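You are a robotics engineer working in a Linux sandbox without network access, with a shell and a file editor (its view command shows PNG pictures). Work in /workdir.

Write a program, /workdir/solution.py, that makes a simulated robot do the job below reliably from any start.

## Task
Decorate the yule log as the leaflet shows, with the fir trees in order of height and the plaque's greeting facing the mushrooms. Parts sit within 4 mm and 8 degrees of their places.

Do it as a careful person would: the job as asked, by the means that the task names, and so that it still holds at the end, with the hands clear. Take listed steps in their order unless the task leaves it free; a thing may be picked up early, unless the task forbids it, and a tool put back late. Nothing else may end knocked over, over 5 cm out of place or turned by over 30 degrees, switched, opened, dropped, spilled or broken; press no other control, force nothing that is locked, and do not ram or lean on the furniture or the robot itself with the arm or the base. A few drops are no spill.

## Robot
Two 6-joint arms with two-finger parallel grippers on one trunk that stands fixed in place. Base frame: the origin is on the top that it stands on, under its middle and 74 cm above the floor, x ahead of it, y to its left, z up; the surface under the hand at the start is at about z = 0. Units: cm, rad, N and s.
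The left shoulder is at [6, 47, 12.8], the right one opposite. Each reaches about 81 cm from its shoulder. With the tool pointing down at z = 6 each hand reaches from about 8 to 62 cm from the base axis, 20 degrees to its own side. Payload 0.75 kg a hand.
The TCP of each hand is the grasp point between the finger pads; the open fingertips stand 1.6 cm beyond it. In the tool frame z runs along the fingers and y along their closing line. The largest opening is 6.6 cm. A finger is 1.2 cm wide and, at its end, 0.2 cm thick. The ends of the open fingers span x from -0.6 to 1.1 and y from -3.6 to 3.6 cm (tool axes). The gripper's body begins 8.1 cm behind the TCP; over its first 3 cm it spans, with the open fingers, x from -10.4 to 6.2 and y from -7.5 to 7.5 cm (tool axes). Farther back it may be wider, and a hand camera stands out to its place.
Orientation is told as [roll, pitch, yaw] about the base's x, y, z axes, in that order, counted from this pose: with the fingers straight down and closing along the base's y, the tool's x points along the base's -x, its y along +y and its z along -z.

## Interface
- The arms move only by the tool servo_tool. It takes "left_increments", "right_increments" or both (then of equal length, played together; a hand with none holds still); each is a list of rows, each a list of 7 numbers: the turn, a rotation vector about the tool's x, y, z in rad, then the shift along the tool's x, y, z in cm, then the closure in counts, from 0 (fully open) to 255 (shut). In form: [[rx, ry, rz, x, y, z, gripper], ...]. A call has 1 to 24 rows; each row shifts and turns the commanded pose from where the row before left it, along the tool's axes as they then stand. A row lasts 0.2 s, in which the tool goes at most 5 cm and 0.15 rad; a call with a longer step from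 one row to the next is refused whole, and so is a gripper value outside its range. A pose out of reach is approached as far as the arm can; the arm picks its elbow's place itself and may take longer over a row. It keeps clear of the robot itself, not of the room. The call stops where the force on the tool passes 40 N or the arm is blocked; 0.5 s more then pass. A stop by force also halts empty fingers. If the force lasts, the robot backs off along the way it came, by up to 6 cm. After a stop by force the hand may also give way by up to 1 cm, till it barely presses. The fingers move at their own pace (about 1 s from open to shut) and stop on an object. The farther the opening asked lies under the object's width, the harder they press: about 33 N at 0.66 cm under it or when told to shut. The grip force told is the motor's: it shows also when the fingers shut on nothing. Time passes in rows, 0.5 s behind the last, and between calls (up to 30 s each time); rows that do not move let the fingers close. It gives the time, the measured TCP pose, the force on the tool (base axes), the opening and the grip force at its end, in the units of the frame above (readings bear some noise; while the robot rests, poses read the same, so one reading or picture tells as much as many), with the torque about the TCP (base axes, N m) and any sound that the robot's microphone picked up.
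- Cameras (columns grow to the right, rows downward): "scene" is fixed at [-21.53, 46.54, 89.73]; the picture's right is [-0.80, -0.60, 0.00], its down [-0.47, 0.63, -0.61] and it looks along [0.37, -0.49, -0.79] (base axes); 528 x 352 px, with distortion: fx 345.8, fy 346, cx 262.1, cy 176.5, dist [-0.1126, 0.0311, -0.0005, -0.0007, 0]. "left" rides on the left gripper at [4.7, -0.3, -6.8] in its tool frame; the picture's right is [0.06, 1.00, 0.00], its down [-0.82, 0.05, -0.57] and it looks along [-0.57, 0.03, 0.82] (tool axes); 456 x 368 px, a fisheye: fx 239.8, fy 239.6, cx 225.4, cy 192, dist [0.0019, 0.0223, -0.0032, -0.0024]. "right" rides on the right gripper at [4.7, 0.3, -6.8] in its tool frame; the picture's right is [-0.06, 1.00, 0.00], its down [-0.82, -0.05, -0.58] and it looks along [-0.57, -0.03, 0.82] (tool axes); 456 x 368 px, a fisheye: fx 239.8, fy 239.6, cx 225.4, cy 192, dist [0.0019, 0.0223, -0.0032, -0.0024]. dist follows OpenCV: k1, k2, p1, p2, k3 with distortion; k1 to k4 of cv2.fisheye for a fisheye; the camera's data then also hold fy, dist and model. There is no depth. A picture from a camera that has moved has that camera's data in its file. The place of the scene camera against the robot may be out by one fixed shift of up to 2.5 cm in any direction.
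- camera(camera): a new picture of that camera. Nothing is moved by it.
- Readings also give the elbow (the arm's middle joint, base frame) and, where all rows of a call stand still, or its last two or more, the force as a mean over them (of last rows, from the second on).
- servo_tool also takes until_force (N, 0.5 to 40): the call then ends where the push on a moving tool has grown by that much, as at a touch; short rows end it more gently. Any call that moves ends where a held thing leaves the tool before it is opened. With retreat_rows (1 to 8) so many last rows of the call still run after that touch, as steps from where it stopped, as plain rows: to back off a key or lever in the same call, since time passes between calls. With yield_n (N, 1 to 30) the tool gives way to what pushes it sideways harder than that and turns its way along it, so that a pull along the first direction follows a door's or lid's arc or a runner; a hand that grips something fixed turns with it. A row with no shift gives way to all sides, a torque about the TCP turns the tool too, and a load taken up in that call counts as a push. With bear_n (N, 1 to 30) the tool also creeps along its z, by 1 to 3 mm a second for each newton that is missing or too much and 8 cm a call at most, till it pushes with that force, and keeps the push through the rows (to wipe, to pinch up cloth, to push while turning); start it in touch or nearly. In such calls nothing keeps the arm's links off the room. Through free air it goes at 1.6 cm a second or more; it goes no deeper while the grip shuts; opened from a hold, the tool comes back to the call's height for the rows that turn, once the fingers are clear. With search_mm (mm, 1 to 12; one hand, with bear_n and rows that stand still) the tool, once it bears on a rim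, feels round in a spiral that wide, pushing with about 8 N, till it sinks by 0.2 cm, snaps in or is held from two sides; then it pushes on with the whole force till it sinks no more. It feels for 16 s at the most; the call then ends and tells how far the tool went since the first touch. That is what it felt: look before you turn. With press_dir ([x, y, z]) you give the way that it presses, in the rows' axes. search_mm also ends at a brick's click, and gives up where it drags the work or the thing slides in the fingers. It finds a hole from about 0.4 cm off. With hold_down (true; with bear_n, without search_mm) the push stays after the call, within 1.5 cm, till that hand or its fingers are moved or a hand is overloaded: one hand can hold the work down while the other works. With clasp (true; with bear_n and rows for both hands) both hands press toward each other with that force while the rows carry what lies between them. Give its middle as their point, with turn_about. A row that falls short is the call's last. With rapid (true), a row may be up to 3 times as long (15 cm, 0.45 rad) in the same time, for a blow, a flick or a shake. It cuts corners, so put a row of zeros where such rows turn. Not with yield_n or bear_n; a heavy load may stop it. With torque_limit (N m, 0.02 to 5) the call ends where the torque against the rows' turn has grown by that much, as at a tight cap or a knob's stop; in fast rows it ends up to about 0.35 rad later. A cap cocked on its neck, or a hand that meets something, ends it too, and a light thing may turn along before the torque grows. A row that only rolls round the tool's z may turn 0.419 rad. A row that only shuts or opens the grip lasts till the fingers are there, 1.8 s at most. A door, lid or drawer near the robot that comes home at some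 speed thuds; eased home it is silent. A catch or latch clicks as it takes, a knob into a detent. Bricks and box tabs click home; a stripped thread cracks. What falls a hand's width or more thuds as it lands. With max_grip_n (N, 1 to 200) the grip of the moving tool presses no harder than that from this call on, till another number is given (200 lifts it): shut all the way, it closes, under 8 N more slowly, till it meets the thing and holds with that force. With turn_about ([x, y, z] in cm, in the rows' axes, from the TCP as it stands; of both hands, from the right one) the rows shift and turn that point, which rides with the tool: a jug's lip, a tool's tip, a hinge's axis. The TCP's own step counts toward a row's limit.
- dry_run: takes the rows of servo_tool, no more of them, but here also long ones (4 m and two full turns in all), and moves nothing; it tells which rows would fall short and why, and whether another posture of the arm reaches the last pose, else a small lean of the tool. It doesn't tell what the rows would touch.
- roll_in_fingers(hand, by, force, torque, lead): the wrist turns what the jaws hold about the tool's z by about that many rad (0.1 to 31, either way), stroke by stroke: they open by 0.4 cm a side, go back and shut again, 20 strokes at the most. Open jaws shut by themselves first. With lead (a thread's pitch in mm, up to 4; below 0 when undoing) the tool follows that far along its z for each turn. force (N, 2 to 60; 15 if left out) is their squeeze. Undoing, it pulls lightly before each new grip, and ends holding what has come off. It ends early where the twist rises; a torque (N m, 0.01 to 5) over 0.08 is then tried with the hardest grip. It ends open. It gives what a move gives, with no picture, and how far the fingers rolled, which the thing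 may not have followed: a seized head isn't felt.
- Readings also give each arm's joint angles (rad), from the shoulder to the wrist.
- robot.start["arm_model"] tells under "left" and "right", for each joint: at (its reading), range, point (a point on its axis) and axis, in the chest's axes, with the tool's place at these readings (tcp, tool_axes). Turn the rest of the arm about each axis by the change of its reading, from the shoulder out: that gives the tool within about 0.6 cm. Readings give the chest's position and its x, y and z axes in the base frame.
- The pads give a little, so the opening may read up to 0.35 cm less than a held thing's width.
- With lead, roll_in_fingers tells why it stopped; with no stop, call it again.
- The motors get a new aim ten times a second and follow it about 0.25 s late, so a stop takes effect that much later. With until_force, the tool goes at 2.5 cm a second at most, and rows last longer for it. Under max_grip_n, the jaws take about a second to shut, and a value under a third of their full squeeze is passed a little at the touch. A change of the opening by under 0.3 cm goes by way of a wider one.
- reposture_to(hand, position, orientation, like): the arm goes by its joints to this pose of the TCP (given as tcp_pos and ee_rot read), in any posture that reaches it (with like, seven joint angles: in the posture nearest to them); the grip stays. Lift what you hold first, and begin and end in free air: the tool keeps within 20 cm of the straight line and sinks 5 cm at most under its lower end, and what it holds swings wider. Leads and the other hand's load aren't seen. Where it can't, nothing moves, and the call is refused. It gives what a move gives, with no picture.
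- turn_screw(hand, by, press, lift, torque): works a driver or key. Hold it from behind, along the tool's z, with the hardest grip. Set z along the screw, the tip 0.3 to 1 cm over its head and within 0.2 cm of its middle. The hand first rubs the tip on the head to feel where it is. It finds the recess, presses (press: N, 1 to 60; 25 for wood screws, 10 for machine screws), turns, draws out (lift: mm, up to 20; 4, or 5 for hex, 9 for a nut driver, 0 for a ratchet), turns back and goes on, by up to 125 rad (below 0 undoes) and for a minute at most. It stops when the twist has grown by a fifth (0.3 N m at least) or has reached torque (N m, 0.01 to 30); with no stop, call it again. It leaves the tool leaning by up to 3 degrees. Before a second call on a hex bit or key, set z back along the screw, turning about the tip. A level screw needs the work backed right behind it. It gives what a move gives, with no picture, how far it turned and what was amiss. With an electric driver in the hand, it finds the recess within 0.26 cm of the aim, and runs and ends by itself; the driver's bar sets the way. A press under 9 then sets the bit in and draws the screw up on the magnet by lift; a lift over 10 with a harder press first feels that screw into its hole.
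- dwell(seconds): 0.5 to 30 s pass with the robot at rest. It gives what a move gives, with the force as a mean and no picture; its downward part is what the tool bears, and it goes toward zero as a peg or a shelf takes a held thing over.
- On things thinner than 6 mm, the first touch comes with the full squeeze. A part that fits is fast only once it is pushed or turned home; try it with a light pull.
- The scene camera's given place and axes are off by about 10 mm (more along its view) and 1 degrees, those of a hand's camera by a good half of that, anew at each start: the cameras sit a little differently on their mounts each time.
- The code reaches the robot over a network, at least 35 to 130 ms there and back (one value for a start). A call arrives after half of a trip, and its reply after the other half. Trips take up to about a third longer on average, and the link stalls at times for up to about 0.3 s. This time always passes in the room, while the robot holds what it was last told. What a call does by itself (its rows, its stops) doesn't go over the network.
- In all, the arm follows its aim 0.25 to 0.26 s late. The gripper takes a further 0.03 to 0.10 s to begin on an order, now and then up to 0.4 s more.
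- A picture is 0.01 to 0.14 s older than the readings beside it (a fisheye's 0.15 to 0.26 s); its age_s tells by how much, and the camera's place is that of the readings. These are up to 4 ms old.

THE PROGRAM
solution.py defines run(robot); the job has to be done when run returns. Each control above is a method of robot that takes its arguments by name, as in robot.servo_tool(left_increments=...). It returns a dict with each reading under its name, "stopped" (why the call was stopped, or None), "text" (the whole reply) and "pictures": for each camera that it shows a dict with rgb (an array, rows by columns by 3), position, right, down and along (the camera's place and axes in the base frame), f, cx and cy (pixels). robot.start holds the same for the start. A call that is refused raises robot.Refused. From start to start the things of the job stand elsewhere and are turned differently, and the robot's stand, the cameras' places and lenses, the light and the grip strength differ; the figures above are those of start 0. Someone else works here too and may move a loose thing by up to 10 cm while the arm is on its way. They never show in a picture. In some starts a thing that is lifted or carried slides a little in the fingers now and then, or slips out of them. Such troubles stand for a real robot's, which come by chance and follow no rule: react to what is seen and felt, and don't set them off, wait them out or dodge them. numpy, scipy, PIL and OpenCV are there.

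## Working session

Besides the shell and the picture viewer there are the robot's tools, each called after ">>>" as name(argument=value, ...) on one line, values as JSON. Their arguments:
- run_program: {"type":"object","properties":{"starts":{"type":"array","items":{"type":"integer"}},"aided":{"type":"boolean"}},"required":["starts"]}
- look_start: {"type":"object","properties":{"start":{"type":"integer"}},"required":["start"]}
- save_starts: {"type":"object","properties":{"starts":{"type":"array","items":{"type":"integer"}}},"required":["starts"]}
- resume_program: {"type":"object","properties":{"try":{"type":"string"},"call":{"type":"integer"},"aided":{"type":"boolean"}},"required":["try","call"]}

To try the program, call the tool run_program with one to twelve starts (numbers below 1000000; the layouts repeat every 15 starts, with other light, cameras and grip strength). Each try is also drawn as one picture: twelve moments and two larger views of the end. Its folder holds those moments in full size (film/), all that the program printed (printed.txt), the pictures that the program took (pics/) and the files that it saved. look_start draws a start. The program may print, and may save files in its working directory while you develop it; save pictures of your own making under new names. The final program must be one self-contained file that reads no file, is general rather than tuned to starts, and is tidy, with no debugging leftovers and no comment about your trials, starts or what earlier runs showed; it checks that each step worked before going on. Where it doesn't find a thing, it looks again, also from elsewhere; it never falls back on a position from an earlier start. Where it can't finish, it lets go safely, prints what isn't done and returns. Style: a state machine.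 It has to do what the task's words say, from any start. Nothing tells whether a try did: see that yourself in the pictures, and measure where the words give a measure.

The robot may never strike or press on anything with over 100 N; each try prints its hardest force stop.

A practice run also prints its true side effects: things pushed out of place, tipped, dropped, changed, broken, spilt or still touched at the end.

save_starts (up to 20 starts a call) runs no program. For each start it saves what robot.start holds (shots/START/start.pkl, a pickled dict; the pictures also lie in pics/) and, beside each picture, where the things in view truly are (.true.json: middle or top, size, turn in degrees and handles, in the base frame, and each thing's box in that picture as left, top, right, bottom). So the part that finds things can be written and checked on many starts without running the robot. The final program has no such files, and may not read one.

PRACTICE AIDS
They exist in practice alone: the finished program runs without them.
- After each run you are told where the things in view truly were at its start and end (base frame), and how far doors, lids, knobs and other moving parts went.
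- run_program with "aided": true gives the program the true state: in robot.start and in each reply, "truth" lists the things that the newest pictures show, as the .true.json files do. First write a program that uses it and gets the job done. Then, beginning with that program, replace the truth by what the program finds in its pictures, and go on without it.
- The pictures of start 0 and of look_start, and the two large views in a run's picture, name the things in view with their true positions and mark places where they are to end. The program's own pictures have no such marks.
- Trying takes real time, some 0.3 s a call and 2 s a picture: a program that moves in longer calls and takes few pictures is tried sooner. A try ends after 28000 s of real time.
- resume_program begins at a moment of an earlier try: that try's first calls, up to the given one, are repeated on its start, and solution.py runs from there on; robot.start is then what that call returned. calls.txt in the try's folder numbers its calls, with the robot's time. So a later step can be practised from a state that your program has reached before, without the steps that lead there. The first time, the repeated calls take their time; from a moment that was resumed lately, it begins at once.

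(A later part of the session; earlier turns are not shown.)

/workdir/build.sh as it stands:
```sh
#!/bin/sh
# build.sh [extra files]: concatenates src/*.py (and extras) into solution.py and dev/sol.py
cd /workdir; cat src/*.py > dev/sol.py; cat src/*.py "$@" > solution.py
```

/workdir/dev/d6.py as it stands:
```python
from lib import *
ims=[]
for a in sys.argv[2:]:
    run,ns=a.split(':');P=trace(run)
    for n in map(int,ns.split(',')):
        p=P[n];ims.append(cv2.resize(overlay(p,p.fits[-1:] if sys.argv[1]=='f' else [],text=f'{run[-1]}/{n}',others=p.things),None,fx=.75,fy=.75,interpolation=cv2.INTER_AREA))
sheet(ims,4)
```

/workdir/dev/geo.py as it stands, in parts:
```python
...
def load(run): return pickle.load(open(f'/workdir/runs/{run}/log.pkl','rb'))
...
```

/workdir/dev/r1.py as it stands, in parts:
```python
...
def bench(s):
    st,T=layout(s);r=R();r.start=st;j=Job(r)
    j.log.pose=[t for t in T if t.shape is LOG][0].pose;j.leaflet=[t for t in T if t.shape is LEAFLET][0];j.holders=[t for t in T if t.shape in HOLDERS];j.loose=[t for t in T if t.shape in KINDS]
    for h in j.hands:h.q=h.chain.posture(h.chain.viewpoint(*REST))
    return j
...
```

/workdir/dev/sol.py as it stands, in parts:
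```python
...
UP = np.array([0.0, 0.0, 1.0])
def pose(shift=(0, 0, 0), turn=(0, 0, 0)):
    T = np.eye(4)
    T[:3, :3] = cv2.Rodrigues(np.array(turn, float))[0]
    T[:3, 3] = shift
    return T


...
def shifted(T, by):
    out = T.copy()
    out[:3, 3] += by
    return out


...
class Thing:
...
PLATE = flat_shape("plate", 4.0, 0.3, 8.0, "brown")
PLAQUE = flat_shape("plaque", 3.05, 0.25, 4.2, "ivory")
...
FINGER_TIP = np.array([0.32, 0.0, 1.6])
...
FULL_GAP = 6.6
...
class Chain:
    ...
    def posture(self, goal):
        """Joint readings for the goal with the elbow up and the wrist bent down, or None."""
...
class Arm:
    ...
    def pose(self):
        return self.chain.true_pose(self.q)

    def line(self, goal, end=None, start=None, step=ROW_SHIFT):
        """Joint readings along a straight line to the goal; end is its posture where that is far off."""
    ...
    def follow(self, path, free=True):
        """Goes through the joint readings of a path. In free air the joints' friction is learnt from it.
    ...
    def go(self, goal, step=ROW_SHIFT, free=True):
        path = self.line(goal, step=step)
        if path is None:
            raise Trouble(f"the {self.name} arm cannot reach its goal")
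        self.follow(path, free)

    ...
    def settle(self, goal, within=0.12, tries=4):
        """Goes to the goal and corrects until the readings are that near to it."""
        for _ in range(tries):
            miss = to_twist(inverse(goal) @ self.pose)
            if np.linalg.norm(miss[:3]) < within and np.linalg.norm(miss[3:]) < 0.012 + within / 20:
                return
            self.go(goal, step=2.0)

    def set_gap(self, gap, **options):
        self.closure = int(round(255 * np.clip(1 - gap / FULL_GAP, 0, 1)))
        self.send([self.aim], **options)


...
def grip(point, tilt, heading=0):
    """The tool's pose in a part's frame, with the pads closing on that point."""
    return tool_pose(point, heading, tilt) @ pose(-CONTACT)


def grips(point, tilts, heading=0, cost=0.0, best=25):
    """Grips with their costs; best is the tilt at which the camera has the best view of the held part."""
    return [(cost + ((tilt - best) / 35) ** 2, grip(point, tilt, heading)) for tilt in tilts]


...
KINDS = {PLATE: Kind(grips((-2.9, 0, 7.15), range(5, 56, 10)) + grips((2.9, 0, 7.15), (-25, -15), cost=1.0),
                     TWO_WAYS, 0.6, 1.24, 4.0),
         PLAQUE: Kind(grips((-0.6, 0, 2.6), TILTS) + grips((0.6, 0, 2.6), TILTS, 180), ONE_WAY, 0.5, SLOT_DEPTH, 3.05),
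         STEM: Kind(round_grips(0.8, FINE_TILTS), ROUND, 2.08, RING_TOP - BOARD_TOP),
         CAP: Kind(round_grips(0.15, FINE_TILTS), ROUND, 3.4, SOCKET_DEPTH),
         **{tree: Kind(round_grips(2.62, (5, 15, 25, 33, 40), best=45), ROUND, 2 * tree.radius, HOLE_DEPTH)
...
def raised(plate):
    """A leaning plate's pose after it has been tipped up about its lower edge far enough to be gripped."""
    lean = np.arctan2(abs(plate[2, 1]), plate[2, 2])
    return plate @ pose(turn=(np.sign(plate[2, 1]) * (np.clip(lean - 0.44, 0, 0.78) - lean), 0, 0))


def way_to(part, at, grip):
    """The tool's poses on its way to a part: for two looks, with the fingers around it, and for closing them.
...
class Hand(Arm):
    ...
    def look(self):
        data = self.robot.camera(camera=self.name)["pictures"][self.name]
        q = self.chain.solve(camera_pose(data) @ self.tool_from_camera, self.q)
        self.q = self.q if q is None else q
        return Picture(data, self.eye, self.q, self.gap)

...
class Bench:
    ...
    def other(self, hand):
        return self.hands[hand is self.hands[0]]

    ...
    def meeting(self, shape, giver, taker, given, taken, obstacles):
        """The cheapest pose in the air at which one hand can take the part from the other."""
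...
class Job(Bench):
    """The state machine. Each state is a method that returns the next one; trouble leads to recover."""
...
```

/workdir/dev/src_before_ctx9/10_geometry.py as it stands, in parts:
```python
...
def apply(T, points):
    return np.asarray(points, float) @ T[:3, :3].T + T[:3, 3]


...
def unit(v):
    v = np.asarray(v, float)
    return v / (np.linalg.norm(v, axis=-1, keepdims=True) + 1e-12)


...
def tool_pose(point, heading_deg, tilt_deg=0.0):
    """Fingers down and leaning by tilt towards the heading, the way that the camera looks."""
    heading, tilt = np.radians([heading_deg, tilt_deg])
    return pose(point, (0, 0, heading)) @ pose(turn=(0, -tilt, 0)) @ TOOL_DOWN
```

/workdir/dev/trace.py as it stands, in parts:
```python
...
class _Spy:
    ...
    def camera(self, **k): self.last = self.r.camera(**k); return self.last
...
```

```bash
cd /workdir && cat src/20_arm.py
```

```text
# ---------------------------------------------------------------- the arms

JOINTS, BENDS = [0, 1, 3, 4, 5, 6], [1, 2, 4]
FULL_GAP = 6.6
ROW_SHIFT, ROW_TURN, ROWS_PER_CALL = 4.0, 0.13, 24
JOINT_STEP = 0.6e-3


class Chain:
    """Kinematics of one arm, with its calibration: six joint offsets and three sags."""

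    def __init__(self, start, name):
        model = start["arm_model"][name]
        chest = np.array(start["chest position"])
        self.home = np.array(model["at"])[JOINTS]
        self.limits = np.array(model["range"])[JOINTS]
        self.points = np.array(model["point"])[JOINTS] + chest
        self.axes = unit(np.array(model["axis"])[JOINTS])
        self.tool = pose(chest + model["tcp"], Rotation.from_matrix(np.transpose(model["tool_axes"])).as_rotvec())
        self.side, self.calibration = np.sign(self.points[0, 1]), np.zeros(9)
        self.screws = np.zeros((6, 4, 4))
        self.screws[:, :3, :3] = np.cross(np.eye(3), self.axes[:, None])
        self.screws[:, :3, 3] = np.cross(self.points, self.axes)

    def frames(self, q):
        """The tool's pose, and each joint's axis and point, at the joint angles q."""
        turns = (q - self.home)[:, None, None]
        links = np.eye(4) + np.sin(turns) * self.screws + (1 - np.cos(turns)) * self.screws @ self.screws
        links = np.array(list(itertools.accumulate(links, np.dot)))
        axes, points = ((links[:, :3, :3] @ vectors[..., None])[..., 0] for vectors in (self.axes, self.points))
        return links[5] @ self.tool, axes, points + links[:, :3, 3]

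    def read_pose(self, q):
        return self.frames(q)[0]

    def burdens(self, q):
        """The moments, in kg m, of the arm's weight about the shoulder, the elbow and the wrist."""
        T, axes, points = self.frames(q)
        masses = ((0.8, points[2]), (0.6, points[4]), (1.0, T[:3, 3] - 12 * T[:3, 2]))
        levers = np.array([sum(mass * (at - points[joint]) for mass, at in masses[k:]) for k, joint in enumerate(BENDS)])
        return (axes[BENDS, 0] * levers[:, 1] - axes[BENDS, 1] * levers[:, 0]) / 100

    def errors(self, q, calibration=None):
        """How far the joints truly stand from their readings q."""
        calibration = self.calibration if calibration is None else calibration
        out = calibration[:6].copy()
        out[BENDS] -= calibration[6:] * self.burdens(q)
        return out

    def true_pose(self, q, calibration=None):
        return self.read_pose(q + self.errors(q, calibration))

    def solve(self, goal, q):
        """Joint angles near q that read as the goal, or None."""
        q = np.array(q, float)
        weight = np.array([1, 1, 1, 20, 20, 20.0])
        for _ in range(40):
            T, axes, points = self.frames(q)
            miss = weight * np.r_[goal[:3, 3] - T[:3, 3], cv2.Rodrigues(goal[:3, :3] @ T[:3, :3].T)[0].ravel()]
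            if np.abs(miss).max() < 1e-3:
                return q
            J = np.hstack([np.cross(axes, T[:3, 3] - points), axes]).T * weight[:, None]
            step = np.linalg.solve(J.T @ J + 0.05 * np.eye(6), J.T @ miss)
            q += step * min(1.0, 0.4 / np.abs(step).max())
        return None

    def solve_true(self, goal, q):
        """Joint readings near q at which the tool truly is at the goal, or None."""
        true = self.solve(goal, q)
        return None if true is None else true - self.errors(true - self.calibration[:6])

    def posture(self, goal):
        """Joint readings for the goal with the elbow up and the wrist bent down, or None."""
        wrist = goal[:3, 3] - 20 * goal[:3, 2] - self.points[1]
        if np.linalg.norm(wrist) > 61:
            return None
        home = self.points[4] - self.points[1]
        waist = self.home[0] + self.axes[0, 2] * wrap(np.arctan2(wrist[1], wrist[0]) - np.arctan2(home[1], home[0]))
        q = np.array([waist, 0.0, 1.7, 0.0, 1.3, 0.0])
        T, axes, _ = self.frames(q)
        q[5] = np.arctan2(np.cross(T[:3, 1], goal[:3, 1]) @ axes[5], T[:3, 1] @ goal[:3, 1])
        q = self.solve_true(goal, q)
        if q is None:
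            return None
        q[5] = wrap(q[5])
        return q if self.allows(q) and q[4] > 0.3 else None

    def viewpoint(self, x, y, z, heading, tilt):
        """A pose given for the left arm, mirrored for the right one."""
        return tool_pose((x, y * self.side, z), heading * self.side, tilt)

    def allows(self, q, margin=0.06):
        return bool(np.all(q > self.limits[:, 0] + margin) and np.all(q < self.limits[:, 1] - margin) and q[2] > 0.38)


class Friction:
    """By how much each joint's aim must lead it: a bias, and a lag in the way that it moves. A Kalman filter."""

    LAG = np.array([1.8, 16.5, 6.0, 2.3, 4.0, 2.0]) * 1e-3
    SPREAD = np.array([(4, 6, 4, 4, 4, 4), (0.5, 3, 1.5, 0.7, 1, 0.7)]).T * 1e-3
    DRIFT = np.array([(1.5, 1.5, 1.5, 4, 3, 3), (0, 0.3, 0, 0, 0, 0)]).T * 1e-3
    NOISE = 2.5e-3

    def __init__(self, chain):
        self.chain = chain
        self.state = np.c_[np.zeros(6), self.LAG]
        self.doubt = np.square(self.SPREAD)[:, None] * np.eye(2)

    def aim(self, q, way):
        """The aim that brings the joints to q, each moving in its way (1 or -1), or lets them rest there (0)."""
        aim = q + self.state[:, 0] + way * self.state[:, 1]
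        aim[1] += (0.026 - 0.009 * way[1]) * (self.chain.burdens(q)[0] + 0.7)
        return aim

    def learn(self, way, shortfall, travel):
        self.doubt += travel * np.square(self.DRIFT)[:, None] * np.eye(2)
        surprise = np.clip(shortfall, -self.LAG - 8e-3, self.LAG + 8e-3)
        for joint in np.flatnonzero(way):
            shows = np.array([1, way[joint]])
            gain = self.doubt[joint] @ shows / (shows @ self.doubt[joint] @ shows + self.NOISE ** 2)
            self.state[joint] += gain * surprise[joint]
            self.doubt[joint] -= np.outer(gain, shows @ self.doubt[joint])


class Arm:
    """Moves one arm to true poses, making up for the friction and softness of its joints."""

    def __init__(self, robot, name):
        self.robot, self.name = robot, name
        self.chain = Chain(robot.start, name)
        self.friction = Friction(self.chain)
        self.q = self.chain.home.copy()
        self.take(robot.start)
        self.aim = self.q.copy()
        self.closure = 0

    def take(self, reply):
        read = pose(reply[self.name + "_tcp_pos"], Rotation.from_euler("xyz", reply[self.name + "_ee_rot"]).as_rotvec())
        angles = np.array(reply[self.name + "_joint angles"])[JOINTS]
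        q = self.chain.solve(read @ TOOL_DOWN, angles)
        self.q = angles if q is None else q
        self.gap = reply[self.name + "_finger_gap"]

    @property
    def pose(self):
        return self.chain.true_pose(self.q)

    def line(self, goal, end=None, start=None, step=ROW_SHIFT):
        """Joint readings along a straight line to the goal; end is its posture where that is far off."""
        q = self.q if start is None else start
        end = self.chain.solve_true(goal, q) if end is None else end
        if end is None or not self.chain.allows(end, 0.02):
            return None
        first, origin = q, self.chain.true_pose(q)[:3, 3]
        count = int(np.ceil(max(np.linalg.norm(goal[:3, 3] - origin) / step, np.abs(end - q).max() / 0.2, 1)))
        path = []
        for share in np.arange(1, count) / count:
            T = self.chain.true_pose(first + share * (end - first))
            T[:3, 3] = origin + share * (goal[:3, 3] - origin)
            q = self.chain.solve_true(T, first + share * (end - first))
            if q is None or not self.chain.allows(q, 0.02):
                return None
            path.append(q)
        return path + [end]

    def rows(self, aims):
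        """Rows of servo_tool that lead from the present aim through the given ones."""
        rows, last = [], self.aim
        for aim in aims:
            for pieces in range(1, 40):
                poses = [self.chain.read_pose(last + (aim - last) * k / pieces) for k in range(pieces + 1)]
                steps = np.array([to_twist(inverse(a) @ b) for a, b in zip(poses, poses[1:])])
                if (np.linalg.norm(steps[:, :3], axis=1).max() < 4.9
                        and np.linalg.norm(steps[:, 3:], axis=1).max() < ROW_TURN):
                    break
            rows += [[*map(float, s[3:]), *map(float, s[:3]), self.closure] for s in steps]
            last = aim
        return rows

    def send(self, aims, **options):
        rows = self.rows(aims)
        for k in range(0, len(rows), ROWS_PER_CALL):
            reply = self.robot.servo_tool(**{self.name + "_increments": rows[k:k + ROWS_PER_CALL]}, **options)
            self.take(reply)
            if reply["stopped"] or "out of reach" in reply["text"]:
                self.aim, self.friction = self.q.copy(), Friction(self.chain)
                raise Trouble(f"the {self.name} arm was stopped: {reply['stopped'] or 'out of reach'}")
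        self.aim = aims[-1]

    def follow(self, path, free=True):
        """Goes through the joint readings of a path. In free air the joints' friction is learnt from it.

        The aims first take up the friction, and let go of it at the end, so that the arm does not creep on.
        """
        ways, way, last, start = [], np.zeros(6), self.q, self.q
        for q in path:
            moves = np.abs(q - last) > JOINT_STEP
            way, last = np.where(moves, np.sign(q - last), way), np.where(moves, q, last)
            ways.append(way)
        aims = [self.friction.aim(q, way) for q, way in zip(path, ways)]
        self.send([self.friction.aim(start, 0.7 * ways[0]), *aims, *3 * aims[-1:], self.friction.aim(path[-1], 0 * way)])
        if not free:
            return
        if np.linalg.norm(self.chain.read_pose(path[-1])[:3, 3] - self.chain.read_pose(self.q)[:3, 3]) > 2.2:
            raise Trouble(f"the {self.name} arm fell short")
        self.friction.learn(way, path[-1] - self.q, np.abs(self.q - start).max())

    def go(self, goal, step=ROW_SHIFT, free=True):
        path = self.line(goal, step=step)
        if path is None:
            raise Trouble(f"the {self.name} arm cannot reach its goal")
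        self.follow(path, free)

    def draw_off(self, by):
        """Shifts the tool by that much, or by as much of it as the arm reaches."""
        for share in (1.0, 0.6, 0.3):
            if path := self.line(shifted(self.pose, share * by), step=0.8):
                return self.follow(path)

    def settle(self, goal, within=0.12, tries=4):
        """Goes to the goal and corrects until the readings are that near to it."""
        for _ in range(tries):
            miss = to_twist(inverse(goal) @ self.pose)
            if np.linalg.norm(miss[:3]) < within and np.linalg.norm(miss[3:]) < 0.012 + within / 20:
                return
            self.go(goal, step=2.0)

    def set_gap(self, gap, **options):
        self.closure = int(round(255 * np.clip(1 - gap / FULL_GAP, 0, 1)))
        self.send([self.aim], **options)
```

```bash
cd /workdir/dev && python d6.py f 028_start5:27,28,29,30 028_start2:27,28,29,30 && cat lib.py | head -80
```

```text
import pickle,warnings,sys,time;sys.path.insert(0,'/workdir/dev')
from sol import *
import sol
from geo import grid
np.set_printoptions(precision=2,suppress=True,linewidth=170)
def overlay(p,things,box=None,s=1,others=(),reach=3,hidden=True,text='',gamma=.75):
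    if box is None: box=(0,0,456,368)
    if len(box)==3:
        c=p.project(np.array(box[0]));box=(int(np.clip(c[0]-box[1],0,456-2*box[1])),int(np.clip(c[1]-box[2],0,368-2*box[2])),box[1],box[2]);box=(box[0],box[1],box[0]+2*box[2],box[1]+2*box[3])
    im=np.clip(255*(np.clip(p.raw*p.eye.gain/255,0,1))**gamma,0,255).astype(np.uint8)
    im=cv2.resize(np.ascontiguousarray(im[box[1]:box[3],box[0]:box[2],::-1]),None,fx=s,fy=s,interpolation=cv2.INTER_CUBIC)
    for t in things:
        e=Edges(p,t,[o for o in list(things)+list(others) if o is not t],hidden=hidden);d,f=e.measure(reach)
        for u,dd,ff in zip(e.pixels,d,f):
            cv2.circle(im,tuple(np.round(((u-box[:2]+.5)*s-.5)*16).astype(int).tolist()),int(16*(.6 if s<2 else 1.1)),(255,255,0) if ff and abs(dd)<1.3 else (0,140,255) if ff else (255,0,255),-1,cv2.LINE_AA,4)
    cv2.putText(im,text,(2,11),0,.4,(0,255,255))
    return im
def survey(s,run='007'):
    st,L=pickle.load(open(f'/workdir/runs/{run}_start{s}/log.pkl','rb'))
    eyes={c:Eye(c,Chain(st,c)) for c in('left','right')};P={c:[] for c in eyes};truth={}
    for t,c,r,l in L:
        p=Picture(r['pictures'][c],eyes[c],l['q'],l['gap']);p.tag=t;p.truth=r['truth'];P[c].append(p)
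        for x in r['truth']: truth[(x['name'],tuple(x['centre']))]=x
    return eyes,P,list(truth.values())
from scipy.spatial import cKDTree
def allpts(shape,eye,sp):
    P=[s.outline(eye,sp)[0] for s in shape.solids if s.colour]
    if shape.marks:P.append(shape.marks[0].astype(float))
    return np.vstack(P)
def bundle(build,G,keys,views,reaches=(3,3,2,2,2),prior=.5):
    """views: dicts p,pose(prior),spread,others; x=twist"""
    for v in views: v.setdefault('x',np.zeros(6))
    for h in reaches:
        sh=build(G);alt=[build({**G,k:G[k]+2e-3}) for k in keys];nk=len(keys);A=np.eye(nk)/prior**2;b=np.zeros(nk);rs=[]
        for v in views:
            p=v['p'];mv=lambda x:v['pose']@from_twist(x);T=mv(v['x']);e=Edges(p,Thing(sh,T),v.get('others',()),spacing=3.);d,f=e.measure(h)
            if f.sum()<8: v['K']=None;continue
            X,n,r=e.points[f].astype(float),e.normals[f],-d[f];eye=apply(inverse(T),p.pose[:3,3]);u=e.pixels[f];J=[]
            for a in alt:
                Y=allpts(a,eye,3/p.focal[0]);dd,i=cKDTree(Y).query(X);J.append(np.where(dd<.03,((p.project(apply(T,Y[i]))-u)*n).sum(1)/2e-3,0))
            J=np.array(J).T;K=np.array([((p.project(apply(mv(v['x']+1e-5*a),X))-u)*n).sum(1)/1e-5 for a in np.eye(6)]).T
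            w=1/(1+(r/max(h/4,.5))**2);S=1/np.square(v['spread']);H=np.linalg.inv(K.T@(K*w[:,None])+np.diag(S));B=J.T@(K*w[:,None]);g=-K.T@(w*r)-S*v['x']
            A+=J.T@(J*w[:,None])-B@H@B.T;b+=-J.T@(w*r)-B@H@g;v['K']=(H,B,g);rs.append(r)
        x=np.linalg.solve(A,b)
        for k,dx in zip(keys,x):G[k]+=dx
        for v in views:
            if v['K']: H,B,g=v['K'];v['x']=v['x']+H@(g-B.T@x)
    sd=np.sqrt(np.diag(np.linalg.inv(A)))
    print('med',round(np.median(abs(np.concatenate(rs))),3),' '.join(f'{k}={G[k]:.3f}({s:.3f})' for k,s in zip(keys,sd)))
def calibrated(s):
    eyes,P,tr=survey(s);C=pickle.load(open('/workdir/dev/cal.pkl','rb'))[s]
    for c,e in eyes.items():
        e.mount,e.gain,e.chain.calibration=C[c]
        for p in P[c]:p.refresh()
    return eyes,P,tr,C['log']
def true_things(tr):
    out=[]
    for x in tr:
        n=x['name'];c=x['centre'];y=np.radians(x['yaw']);z=x['foot_top_z'][0]
        sh={'chocolate end plate':PLATE,'greeting plaque':PLAQUE,'tall fir tree':TREES[0],'medium fir tree':TREES[1],'small fir tree':TREES[2],'mushroom stem':STEM,'mushroom cap':CAP,'yule log':LOG,'tree block':BLOCK,'chocolate rack':RACK,'yule log leaflet':LEAFLET}[n]
        T=flat_pose(c[0],c[1],y+(0 if sh is PLAQUE else np.pi/2),z)
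        if sh is LEAFLET:T=T@pose((-6.8,0,0))
        out.append(Thing(sh,T))
    return out
def oldrun(run,s):
    eyes,P,tr,lg=calibrated(s);out=[]
    for d in pickle.load(open(f'/workdir/runs/{run}/log.pkl','rb')):
        c=d[1]
        if c=='scene' or len(d)<4 or not d[3]:continue
        e=eyes[c];r=d[3];read=pose(r[c+"_tcp_pos"],Rotation.from_euler("xyz",r[c+"_ee_rot"]).as_rotvec())
        q=e.chain.solve(read@TOOL_DOWN,np.array(r[c+"_joint angles"])[JOINTS]);p=Picture(d[2]['pictures'][c],e,q,r[c+'_finger_gap']);p.tag=d[0];out.append(p)
    return out,true_things(tr)
def wire(im,p,t,box=(0,0),s=1,col=(0,255,0)):
    eye=apply(inverse(t.pose),p.pose[:3,3])
    for so in t.shape.solids:
        for u in p.project(apply(t.pose,so.outline(eye,3/240/s)[0])):
            if abs(u).max()<600: cv2.circle(im,tuple(np.round((u-box[:2]+.5)*s-.5).astype(int).tolist()),0 if s<2 else 1,col,-1)
    return im
import json,glob
def layout(s):
```

View /workdir/view/a.png

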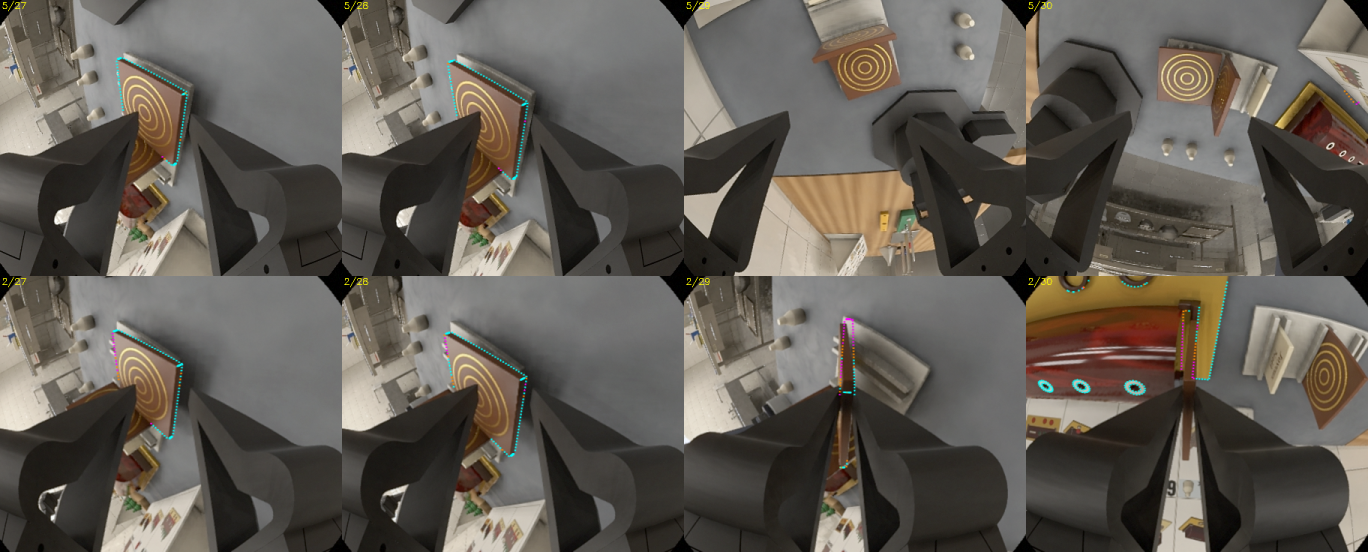

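```bash
cd /workdir && cat dev/exp11.py; ls runs/028_start5; grep -n "" runs/028_start5/calls.txt | sed -n 60,125p | cut -c1-110; cat dev/r2.py | head -40
```

```text
import pickle
def resumed(robot,run):
    D=pickle.load(open(f'/workdir/runs/{run}/log.pkl','rb'));now=robot.start
    class Fake:
        start=D['start']
        def __getattr__(s,k): return getattr(robot,k)
    H=[Hand(Fake(),n) for n in('left','right')]
    for h in H:
        h.take(now);h.aim=h.q.copy();h.eye.mount,h.eye.gain,h.chain.calibration=D['cal'][h.name]
    return D,H
def run(robot):
    np.set_printoptions(precision=2,suppress=True)
    D,(h,_)=resumed(robot,'023_start7');h.closure=255
    path=[m for m in D['moves'] if m[7]=='show'][0][2]
    def tell(tag):
        r=robot.camera(camera='left');t=min((x for x in r['truth'] if 'plate' in x['name']),key=lambda x:np.linalg.norm(np.array(x['centre'])-h.pose[:3,3]+(0,0,3)))
        print(tag,h.pose[:3,3],h.gap,apply(inverse(h.pose),t['centre']),t['centre'],t['yaw'],t['tilt'])
    tell('start')
    for k in range(12):
        try: h.send([h.friction.aim(path[k],np.sign(path[k]-h.q))])
        except Trouble as e: print(e);tell(k);break
        tell(k)
calls.txt
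film
film.png
log.pkl
pics
printed.txt
solution.py
trace.txt
60:60 139.8 s servo_tool
61:61 139.9 s camera
62:62 145.6 s servo_tool
63:63 150.2 s servo_tool
64:64 150.9 s servo_tool
65:65 151.0 s camera
66:66 156.7 s servo_tool
67:67 158.4 s servo_tool
68:68 159.2 s servo_tool
69:69 159.3 s camera
70:70 166.1 s servo_tool
71:71 168.3 s servo_tool
72:72 169.1 s servo_tool
73:73 169.1 s camera
74:74 174.8 s servo_tool
75:75 179.7 s servo_tool
76:76 180.5 s servo_tool
77:77 180.5 s camera
78:78 186.2 s servo_tool
79:79 187.4 s servo_tool
80:80 188.2 s servo_tool
81:81 188.2 s camera
82:82 203.0 s servo_tool
83:83 204.3 s servo_tool
84:84 204.4 s camera
85:85 206.6 s servo_tool
86:86 208.3 s servo_tool
87:87 208.4 s camera
88:88 210.6 s servo_tool
89:89 214.4 s servo_tool
90:90 215.6 s servo_tool
91:91 217.3 s servo_tool
92:92 218.3 s servo_tool
93:93 221.0 s servo_tool
94:94 224.9 s servo_tool
95:95 226.7 s servo_tool
96:96 227.4 s servo_tool
97:97 233.0 s servo_tool
98:98 234.4 s servo_tool
99:99 235.9 s servo_tool
100:100 236.0 s camera
101:101 241.7 s servo_tool
102:102 246.2 s servo_tool
103:103 247.0 s servo_tool
104:104 247.1 s camera
105:105 252.6 s servo_tool
106:106 253.6 s servo_tool
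107:107 254.3 s servo_tool
108:108 254.4 s camera
109:109 261.0 s servo_tool
110:110 261.9 s servo_tool
111:111 262.7 s servo_tool
112:112 262.8 s camera
113:113 268.4 s servo_tool
114:114 273.8 s servo_tool
115:115 274.5 s servo_tool
116:116 274.6 s camera
117:117 280.2 s servo_tool
118:118 281.6 s servo_tool
119:119 282.3 s servo_tool
120:120 282.4 s camera
121:121 296.4 s servo_tool
122:122 297.7 s servo_tool
123:123 297.8 s camera
124:124 299.8 s servo_tool
125:125 301.6 s servo_tool
# offline planning for fallen parts at random places
from r1 import *
def tl(T):return round(np.degrees(np.arccos(-T[2,2])))
rng=np.random.default_rng(int(sys.argv[1]))
for it in range(int(sys.argv[2])):
    s=int(rng.integers(0,12));j=bench(s);n=int(rng.choice(eval(sys.argv[3])));fill(j,n);seat=j.seats[n];shape=seat.shape
    part=next(p for p in j.loose if p.shape is shape);a=part.pose[:3,3].copy();j.loose.remove(part)
    while True:
        p=a+(seat.pose[:3,3]-a)*rng.random()+rng.normal(0,5,3);p[2]=0
        part.pose=pose(p,rng.uniform(0,7)*UP)@resting(shape,LYING_LEAN[shape])
        if shape is STEM and abs(apply(inverse(j.log.pose),p)[:2]+(4.5,0))[0]<2.5 and abs(apply(inverse(j.log.pose),p)[1])<15: part.pose[2,3]+=.85
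        pts=apply(part.pose,shape.skin(.8))
        if on_table(p) and all(t.distance(pts).min()>0.02 for t in j.things()):break
    j.loose.append(part);out=f'{s} {seat.name[:8]} at {part.middle.round(0)} top {hd(part.pose)}:';t0=time.time()
    if len(sys.argv)>4:
        ob=j.things(part);P=j.picks(part,ob);ok=[(h.name[0],tl(g[1])) for h in j.hands for g,(c,_) in zip(kind_of(part).grips,P[h]) if c<np.inf]
        why=[]
        if not ok:
            h=j.hands[int(p[1]<0)];pl=Planner(h.chain,ob,kind_of(part).open_gap)
            for _,g in kind_of(part).grips:
                best=(-9,'')
                for at in alike(part):
                    if (at@g)[2,2]>-.3: continue
                    q=h.chain.posture(at@g)
                    if q is None: best=max(best,(-8,'reach'));continue
                    r=pl.room(q,pl.allowance);best=max(best,(r.min(),(['zone','table']+[o.shape.kind for o in ob])[r.argmin()]))
                why.append(f'{tl(g)}:{best[1]}{best[0]:.1f}')
        print(out,len(ok),*why);continue
    for k in range(3):
        _,m=j.plan([part],[x for x in j.seats if x.shape is shape and not x.part])
        if not m: out+=' NO PLAN';break
        m=m[-1];out+=f' | {m.hand.name[0]} c{m.cost:.1f} t{tl(m.grip)} {tl(m.source@m.grip)}->{tl(m.target@m.grip)} {m.seat.name} {m.seat.pose[:2,3].round(0)} lean{np.degrees(lean_of(m.target)):.0f}'
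        if m.seat in j.seats:break
        part.pose=m.seat.pose
    print(out,f'{time.time()-t0:.0f}s',flush=True)
```

```bash
cd /workdir && cat > dev/res.py <<'EOF'
import pickle
np.set_printoptions(precision=2,suppress=True,linewidth=200)
def resumed(robot,run,n):
    D=pickle.load(open(f'/workdir/runs/{run}/log.pkl','rb'));now=robot.start;P=D['pics'][n]
    class Fake:
        start=D['start']
        def __getattr__(s,k): return getattr(robot,k)
    job=Job(Fake())
    for h in job.hands:
        h.eye.mount,h.eye.gain,h.chain.calibration=D['cal'][h.name]
        h.q,h.gap=(P['q'],P['gap']) if h.name==P['hand'] else P['other']
        h.aim=P['aim'] if h.name==P['hand'] else h.q.copy()
        h.closure=int(round(255*np.clip(1-h.gap/FULL_GAP,0,1)))
        st=[m[4] for m in D['moves'] if m[0]==h.name]; h.friction.state=st[-1].copy(); h.friction.doubt*=.2
    things=[Thing(eval(s),T) for s,T in P['things']]
    return D,P,job,things
def tell(robot,h,tag,near):
    r=robot.camera(camera='scene');ts=[x for x in r['truth'] if 'plate' in x['name']]
    if not ts or min(np.linalg.norm(np.array(x['centre'])-near) for x in ts)>4.5:
        r=robot.camera(camera=h.name);ts=[x for x in r['truth'] if 'plate' in x['name']]
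    t=min(ts,key=lambda x:np.linalg.norm(np.array(x['centre'])-near))
    print(tag,h.pose[:3,3],h.gap,t['centre'],t['yaw'],t['tilt'],t['foot_top_z'])
EOF
cat > dev/exp12.py <<'EOF'
def run(robot):
    D,P,job,things=resumed(robot,'028_start5',28);h=job.hands[0]
    part=Thing(PLATE,P['fits'][-1][1]);g=KINDS[PLATE].grips[1][1]
    around,closing=way_to(part,part.pose,g)[2:]
    tell(robot,h,'start',part.middle)
    h.settle(around);tell(robot,h,'around',part.middle)
    for s in np.arange(1,7)/6:
        h.go(shifted(around,s*(closing[:3,3]-around[:3,3])),step=.5);tell(robot,h,round(s,2),part.middle)
EOF
./build.sh dev/res.py dev/exp12.py
```

```text
(no output)
```

>>> resume_program(try="028_start5", call=87, aided=true)

```text
start 5: the program ran to its end; ended at 228 s after 18 calls; force stops 0; side effects: yl end0 is still touched; picture: runs/029_start5/film.png
truly, at the start (base frame, cm): chocolate end plate middle [16.5, 32.6, 4.6], turned -79.0 degrees; chocolate end plate middle [17.6, 27.2, 4.6], turned -79.0 degrees; greeting plaque middle [18.6, 21.8, 2.7], turned 11.0 degrees; tall fir tree middle [25.0, -34.8, 4.8], turned 68.0 degrees; medium fir tree middle [22.6, -40.9, 4.3], turned 68.0 degrees; small fir tree middle [27.5, -28.7, 3.9], turned 68.0 degrees; mushroom stem middle [2.0, 29.9, 1.7], turned 93.0 degrees; mushroom cap middle [14.7, -22.5, 0.9], turned 128.0 degrees; mushroom stem middle [2.8, 25.3, 1.7], turned 99.0 degrees; mushroom cap middle [7.0, -32.2, 0.9], turned 87.0 degrees; mushroom stem middle [4.0, 17.6, 1.7], turned 94.0 degrees; mushroom cap middle [14.2, -35.0, 0.9], turned 99.0 degrees; yule log leaflet middle [34.6, -1.6, 14.5], turned -89.0 degrees; yule log middle [16.5, -2.2, 3.8], turned -90.0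 degrees; tree block middle [25.0, -34.8, 1.5], turned -112.0 degrees; chocolate rack middle [17.6, 27.2, 0.9], turned -79.0 degrees
truly, at the end (base frame, cm): chocolate end plate middle [16.8, 31.6, 4.2], turned 15.0 degrees; chocolate end plate middle [17.6, 27.2, 4.6], turned -79.0 degrees; greeting plaque middle [18.6, 21.8, 2.7], turned 11.0 degrees; tall fir tree middle [25.0, -34.8, 4.8], turned 68.0 degrees; medium fir tree middle [22.6, -40.9, 4.3], turned 68.0 degrees; small fir tree middle [27.5, -28.7, 3.9], turned 68.0 degrees; mushroom stem middle [2.0, 29.9, 1.7], turned 93.0 degrees; mushroom cap middle [14.7, -22.5, 0.9], turned 128.0 degrees; mushroom stem middle [2.8, 25.3, 1.7], turned 99.0 degrees; mushroom cap middle [7.0, -32.2, 0.9], turned 87.0 degrees; mushroom stem middle [4.0, 17.6, 1.7], turned 94.0 degrees; mushroom cap middle [14.2, -35.0, 0.9], turned 99.0 degrees; chocolate rack middle [17.6, 27.2, 0.9], turned -79.0 degrees; tree block middle [25.0, -34.8, 1.5], turned -112.0 degrees; yule log middle [16.5, -2.2, 3.8], turned -90.0 degrees; yule log leaflet middle [34.6, -1.6, 14.5], turned -89.0 degrees
start [21.92 35.92  4.55] 2.79 [18.0, 31.7, 2.1] -118.0 90 [1.8, 2.4]
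around [20.59 34.81  3.17] 2.71 [18.0, 31.7, 2.1] -140.0 90 [1.8, 2.4]
0.17 [20.26 34.94  3.82] 2.79 [17.9, 31.8, 2.3] 13.0 90 [1.8, 2.9]
0.33 [20.04 34.97  4.69] 2.79 [17.7, 31.8, 2.8] 14.0 90 [1.8, 3.8]
0.5 [19.84 34.95  5.46] 2.79 [17.6, 31.8, 3.2] 14.0 90 [1.8, 4.5]
0.67 [19.53 34.88  6.38] 2.79 [17.3, 31.7, 3.6] 14.0 90 [1.8, 5.4]
0.83 [19.34 34.82  7.29] 2.79 [17.1, 31.7, 3.9] 14.0 90 [1.8, 6.1]
1.0 [19.07 34.78  8.11] 2.79 [16.8, 31.6, 4.2] 15.0 90 [1.7, 6.7]
```

```bash
cd /workdir && cat > dev/exp12.py <<'EOF'
def run(robot):
    D,P,job,things=resumed(robot,'028_start5',28);h=job.hands[0]
    part=Thing(PLATE,P['fits'][-1][1]);g=KINDS[PLATE].grips[1][1]
    at=part.pose
    around,closing=way_to(part,part.pose,g)[2:]
    n=np.sign(at[2,1])*raised(at)[:3,1]
    h.settle(around);tell(robot,h,'around',part.middle)
    around=shifted(around,.7*n)
    h.go(around,step=.3,free=False);tell(robot,h,'touch',part.middle)
    for s in np.arange(1,3)/2:
        h.go(shifted(around,s*(closing[:3,3]-around[:3,3])),step=.5);tell(robot,h,round(s,2),part.middle)
    h.set_gap(0);tell(robot,h,'shut',part.middle)
    print('planned',Thing(PLATE,raised(at)).middle,'was',part.middle)
    h.go(shifted(h.pose,2.5*UP),step=.7);tell(robot,h,'lift',part.middle+3*UP)
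    h.look()
EOF
./build.sh dev/res.py dev/exp12.py
```

```text
(no output)
```

>>> resume_program(try="028_start5", call=87, aided=true)

```text
start 5: the program ran to its end; ended at 227 s after 16 calls; force stops 0; side effects: yl end0 is still touched; picture: runs/030_start5/film.png
truly, at the start (base frame, cm): chocolate end plate middle [16.5, 32.6, 4.6], turned -79.0 degrees; chocolate end plate middle [17.6, 27.2, 4.6], turned -79.0 degrees; greeting plaque middle [18.6, 21.8, 2.7], turned 11.0 degrees; tall fir tree middle [25.0, -34.8, 4.8], turned 68.0 degrees; medium fir tree middle [22.6, -40.9, 4.3], turned 68.0 degrees; small fir tree middle [27.5, -28.7, 3.9], turned 68.0 degrees; mushroom stem middle [2.0, 29.9, 1.7], turned 93.0 degrees; mushroom cap middle [14.7, -22.5, 0.9], turned 128.0 degrees; mushroom stem middle [2.8, 25.3, 1.7], turned 99.0 degrees; mushroom cap middle [7.0, -32.2, 0.9], turned 87.0 degrees; mushroom stem middle [4.0, 17.6, 1.7], turned 94.0 degrees; mushroom cap middle [14.2, -35.0, 0.9], turned 99.0 degrees; yule log leaflet middle [34.6, -1.6, 14.5], turned -89.0 degrees; yule log middle [16.5, -2.2, 3.8], turned -90.0 degrees; tree block middle [25.0, -34.8, 1.5], turned -112.0 degrees; chocolate rack middle [17.6, 27.2, 0.9], turned -79.0 degrees
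truly, at the end (base frame, cm): chocolate end plate middle [16.2, 31.6, 6.8], turned 13.0 degrees; chocolate end plate middle [17.6, 27.2, 4.6], turned -79.0 degrees; greeting plaque middle [18.6, 21.8, 2.7], turned 11.0 degrees; tall fir tree middle [25.0, -34.8, 4.8], turned 68.0 degrees; medium fir tree middle [22.6, -40.9, 4.3], turned 68.0 degrees; small fir tree middle [27.5, -28.7, 3.9], turned 68.0 degrees; mushroom stem middle [2.0, 29.9, 1.7], turned 93.0 degrees; mushroom cap middle [14.7, -22.5, 0.9], turned 128.0 degrees; mushroom stem middle [2.8, 25.3, 1.7], turned 99.0 degrees; mushroom cap middle [7.0, -32.2, 0.9], turned 87.0 degrees; mushroom stem middle [4.0, 17.6, 1.7], turned 94.0 degrees; mushroom cap middle [14.2, -35.0, 0.9], turned 99.0 degrees; chocolate rack middle [17.6, 27.2, 0.9], turned -79.0 degrees; tree block middle [25.0, -34.8, 1.5], turned -112.0 degrees; yule log middle [16.5, -2.2, 3.8], turned -90.0 degrees; yule log leaflet middle [34.6, -1.6, 14.5], turned -89.0 degrees
around [20.59 34.83  3.14] 2.72 [18.0, 31.7, 2.1] -140.0 90 [1.8, 2.4]
touch [20.05 34.88  3.47] 2.78 [17.8, 31.7, 2.2] 13.0 90 [1.8, 2.6]
0.5 [19.44 34.86  5.74] 2.78 [17.3, 31.7, 3.3] 14.0 90 [1.8, 4.8]
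1.0 [19.06 34.82  8.15] 2.78 [16.7, 31.6, 4.2] 14.0 90 [1.7, 6.6]
shut [19.06 34.81  8.15] 0.52 [16.1, 31.5, 4.6] 12.0 89 [1.7, 7.5]
planned [16.68 31.25  5.05] was [17.84 31.51  2.25]
lift [18.99 34.87 10.59] 0.51 [16.2, 31.6, 6.8] 13.0 89 [3.8, 9.8]
```

```bash
cd /workdir && cat > dev/exp12.py <<'EOF'
def run(robot):
    D,P,job,things=resumed(robot,'028_start5',28);h=job.hands[0]
    part=Thing(PLATE,P['fits'][-1][1]);m=part.middle
    corners=apply(part.pose,[(x,0,z) for x in(-4,4) for z in(0,8)]);c=corners[np.argmax(corners@(.53,.85,0))]
    d=unit((c-m)*(1,1,0));print(c,d)
    h.go(shifted(h.pose,6*UP));h.set_gap(6.6)
    p=c-1.6*d;p[2]=1.95
    T=tool_pose(p,np.degrees(np.arctan2(-d[1],-d[0]))+180,0)@pose(-FINGER_TIP)
    print(T[:3,:3]);h.follow(h.line(shifted(T,5*UP),h.chain.posture(shifted(T,5*UP))))
    h.settle(shifted(T,1*UP));h.settle(T);tell(robot,h,'around',m);h.look()
    h.set_gap(0,max_grip_n=10);tell(robot,h,'shut',m);h.look()
    for k in range(3):
        h.go(shifted(h.pose,1.5*UP),step=.7);tell(robot,h,'lift',m+k*UP)
    h.look()
EOF
./build.sh dev/res.py dev/exp12.py; grep -n "def tool_pose" -A8 src/10_geometry.py
```

```text
83:def tool_pose(point, heading_deg, tilt_deg=0.0):
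84-    """Fingers down and leaning by tilt towards the heading, the way that the camera looks."""
85-    heading, tilt = np.radians([heading_deg, tilt_deg])
86-    return pose(point, (0, 0, heading)) @ pose(turn=(0, -tilt, 0)) @ TOOL_DOWN
```

>>> resume_program(try="028_start5", call=87, aided=true)

```text
start 5: the program ran to its end; ended at 236 s after 18 calls; force stops 0; side effects: none; picture: runs/031_start5/film.png
truly, at the start (base frame, cm): chocolate end plate middle [16.5, 32.6, 4.6], turned -79.0 degrees; chocolate end plate middle [17.6, 27.2, 4.6], turned -79.0 degrees; greeting plaque middle [18.6, 21.8, 2.7], turned 11.0 degrees; tall fir tree middle [25.0, -34.8, 4.8], turned 68.0 degrees; medium fir tree middle [22.6, -40.9, 4.3], turned 68.0 degrees; small fir tree middle [27.5, -28.7, 3.9], turned 68.0 degrees; mushroom stem middle [2.0, 29.9, 1.7], turned 93.0 degrees; mushroom cap middle [14.7, -22.5, 0.9], turned 128.0 degrees; mushroom stem middle [2.8, 25.3, 1.7], turned 99.0 degrees; mushroom cap middle [7.0, -32.2, 0.9], turned 87.0 degrees; mushroom stem middle [4.0, 17.6, 1.7], turned 94.0 degrees; mushroom cap middle [14.2, -35.0, 0.9], turned 99.0 degrees; yule log leaflet middle [34.6, -1.6, 14.5], turned -89.0 degrees; yule log middle [16.5, -2.2, 3.8], turned -90.0 degrees; tree block middle [25.0, -34.8, 1.5], turned -112.0 degrees; chocolate rack middle [17.6, 27.2, 0.9], turned -79.0 degrees
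truly, at the end (base frame, cm): chocolate end plate middle [16.5, 29.9, 2.1], turned -72.0 degrees; chocolate end plate middle [17.5, 25.4, 4.6], turned -81.0 degrees; greeting plaque middle [18.4, 20.1, 2.7], turned 9.0 degrees; tall fir tree middle [25.0, -34.8, 4.8], turned 68.0 degrees; medium fir tree middle [22.6, -40.9, 4.3], turned 68.0 degrees; small fir tree middle [27.5, -28.7, 3.9], turned 68.0 degrees; mushroom stem middle [2.0, 29.9, 1.7], turned 93.0 degrees; mushroom cap middle [14.7, -22.5, 0.9], turned 128.0 degrees; mushroom stem middle [2.8, 25.3, 1.7], turned 99.0 degrees; mushroom cap middle [7.0, -32.2, 0.9], turned 87.0 degrees; mushroom stem middle [4.0, 17.6, 1.7], turned 94.0 degrees; mushroom cap middle [14.2, -35.0, 0.9], turned 99.0 degrees; chocolate rack middle [17.5, 25.8, 0.9], turned -81.0 degrees; tree block middle [25.0, -34.8, 1.5], turned -112.0 degrees; yule log middle [16.5, -2.2, 3.8], turned -90.0 degrees; yule log leaflet middle [34.6, -1.6, 14.5], turned -89.0 degrees
[20.87 36.28  2.3 ] [0.54 0.84 0.  ]
[[-0.54 -0.84  0.  ]
 [-0.84  0.54  0.  ]
 [ 0.    0.   -1.  ]]
around [20.08 35.18  3.55] 6.58 [18.0, 31.7, 2.1] -118.0 90 [1.8, 2.4]
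shut [20.17 35.19  3.56] 0.0 [16.5, 29.9, 2.1] -72.0 90 [1.8, 2.4]
lift [20.12 35.19  4.97] 0.0 [16.5, 29.9, 2.1] -72.0 90 [1.8, 2.4]
lift [20.14 35.19  6.43] 0.0 [16.5, 29.9, 2.1] -72.0 90 [1.8, 2.4]
lift [20.13 35.16  7.87] 0.0 [16.5, 29.9, 2.1] -72.0 90 [1.8, 2.4]
```

```bash
cd /workdir/dev && cat r1.py | head -30; cat ed.py; cat > r3.py <<'EOF'
from r1 import *
j=bench(2)
for shape in (PLATE,PLAQUE):
  for hand in j.hands:
    for _,g in KINDS[shape].grips:
        out=[]
        for tilt,back in ((45,9),(45,13),(55,12),(35,12)):
            views=[grip((0,0,shape.height/2),tilt,h)@pose((0,0,-back)) for h in (90,-90)]
            out.append(round(min(j.meeting(shape,hand,j.other(hand),g,v,j.things())[0] for v in views),1))
        print(shape.kind,hand.name,round(np.degrees(np.arctan2(g[0,2],-g[2,2]))),out,flush=True)
EOF
time python r3.py
```

```text
# feasibility of steep grips at the seats
from lib import *
class R:pass
def bench(s):
    st,T=layout(s);r=R();r.start=st;j=Job(r)
    j.log.pose=[t for t in T if t.shape is LOG][0].pose;j.leaflet=[t for t in T if t.shape is LEAFLET][0];j.holders=[t for t in T if t.shape in HOLDERS];j.loose=[t for t in T if t.shape in KINDS]
    for h in j.hands:h.q=h.chain.posture(h.chain.viewpoint(*REST))
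    return j
def fill(j,n):
    for seat in j.seats[:n]:
        if not seat.part:
            p=next(p for p in j.loose if p.shape is seat.shape);j.loose.remove(p);p.pose=seat.pose;seat.part=p
def hd(T):return round(np.degrees(np.arctan2(T[1,2],T[0,2])))
if __name__=='__main__':
  for s in map(int,sys.argv[1:]):
    j=bench(s)
    for n,tilts,z in ((2,(55,62,70,78,-45,-52,-60,-68),3.2),(3,(55,62,70,78,-45,-52,-60,-68),3.2),(4,(55,62,70,78,-45,-52,-60,-68),3.2),(6,(45,50,55,-35,-40,-45),1.2),(7,(45,50,55,-35,-40,-45),1.2),(8,(45,50,55,-35,-40,-45),1.2)):
        fill(j,n);seat=j.seats[n];k=KINDS[seat.shape];old=k.grips;k.grips=grips((0,0,z),tilts)
        P=j.stances(seat.shape,seat.pose,j.things(),seat)
        for h in j.hands:print(s,seat.name[:9],h.name[0],' '.join(f'{t}:{c:.1f}@{hd(T@g[1])}' for t,g,(c,T) in zip(tilts,k.grips,P[h]) if c<np.inf))
        k.grips=old
def sub(f,a,b):
    f='/workdir/'+f;s=open(f).read();assert s.count(a)==1,(f,a,s.count(a));open(f,'w').write(s.replace(a,b))
def cut(f,a,b,new):
    "replace from a up to (not including) b"
    f='/workdir/'+f;s=open(f).read();assert s.count(a)==1,(f,a,s.count(a));i=s.index(a);j=len(s) if b is None else s.index(b,i+1);open(f,'w').write(s[:i]+new+s[j:])
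plate left 5 [inf, np.float64(0.0), np.float64(0.2), inf]
plate left 15 [inf, np.float64(0.1), np.float64(0.1), inf]
plate left 25 [inf, np.float64(0.1), np.float64(0.2), np.float64(1.1)]
plate left 35 [np.float64(0.8), np.float64(0.1), np.float64(0.2), np.float64(0.1)]
plate left 45 [np.float64(0.2), np.float64(0.1), np.float64(0.3), np.float64(0.1)]
plate left 55 [np.float64(0.2), np.float64(0.2), np.float64(0.3), np.float64(0.2)]
plate left -25 [inf, np.float64(0.1), np.float64(0.2), np.float64(0.1)]
plate left -15 [inf, np.float64(0.1), np.float64(0.2), inf]
plate right 5 [inf, np.float64(0.0), np.float64(0.2), inf]
plate right 15 [inf, np.float64(0.1), np.float64(0.1), inf]
plate right 25 [inf, np.float64(0.1), np.float64(0.2), np.float64(1.1)]
plate right 35 [np.float64(0.8), np.float64(0.1), np.float64(0.2), np.float64(0.1)]
plate right 45 [np.float64(0.2), np.float64(0.1), np.float64(0.3), np.float64(0.1)]
plate right 55 [np.float64(0.2), np.float64(0.2), np.float64(0.3), np.float64(0.2)]
plate right -25 [inf, np.float64(0.1), np.float64(0.2), np.float64(0.1)]
plate right -15 [inf, np.float64(0.1), np.float64(0.2), inf]
plaque left -15 [inf, np.float64(0.1), np.float64(0.2), inf]
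plaque left -5 [inf, np.float64(0.1), np.float64(0.2), inf]
plaque left 5 [inf, np.float64(0.1), np.float64(0.2), inf]
plaque left 15 [inf, np.float64(0.1), np.float64(0.2), inf]
plaque left 25 [inf, np.float64(0.1), np.float64(0.2), inf]
plaque left 35 [inf, np.float64(0.1), np.float64(0.2), np.float64(0.1)]
plaque left 15 [inf, np.float64(0.1), np.float64(0.2), inf]
plaque left 5 [inf, np.float64(0.1), np.float64(0.2), inf]
plaque left -5 [inf, np.float64(0.1), np.float64(0.2), inf]
plaque left -15 [inf, np.float64(0.1), np.float64(0.2), inf]
plaque left -25 [inf, np.float64(0.1), np.float64(0.2), inf]
plaque left -35 [inf, np.float64(0.1), np.float64(0.2), np.float64(0.1)]
plaque right -15 [inf, np.float64(0.1), np.float64(0.2), inf]
plaque right -5 [inf, np.float64(0.1), np.float64(0.2), inf]
plaque right 5 [inf, np.float64(0.1), np.float64(0.2), inf]
plaque right 15 [inf, np.float64(0.1), np.float64(0.2), inf]
plaque right 25 [inf, np.float64(0.1), np.float64(0.2), inf]
plaque right 35 [inf, np.float64(0.1), np.float64(0.2), np.float64(0.1)]
plaque right 15 [inf, np.float64(0.1), np.float64(0.2), inf]
plaque right 5 [inf, np.float64(0.1), np.float64(0.2), inf]
plaque right -5 [inf, np.float64(0.1), np.float64(0.2), inf]
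plaque right -15 [inf, np.float64(0.1), np.float64(0.2), inf]
plaque right -25 [inf, np.float64(0.1), np.float64(0.2), inf]
plaque right -35 [inf, np.float64(0.1), np.float64(0.2), np.float64(0.1)]
real	1m19.945s
user	1m20.045s
sys	0m0.044s
```

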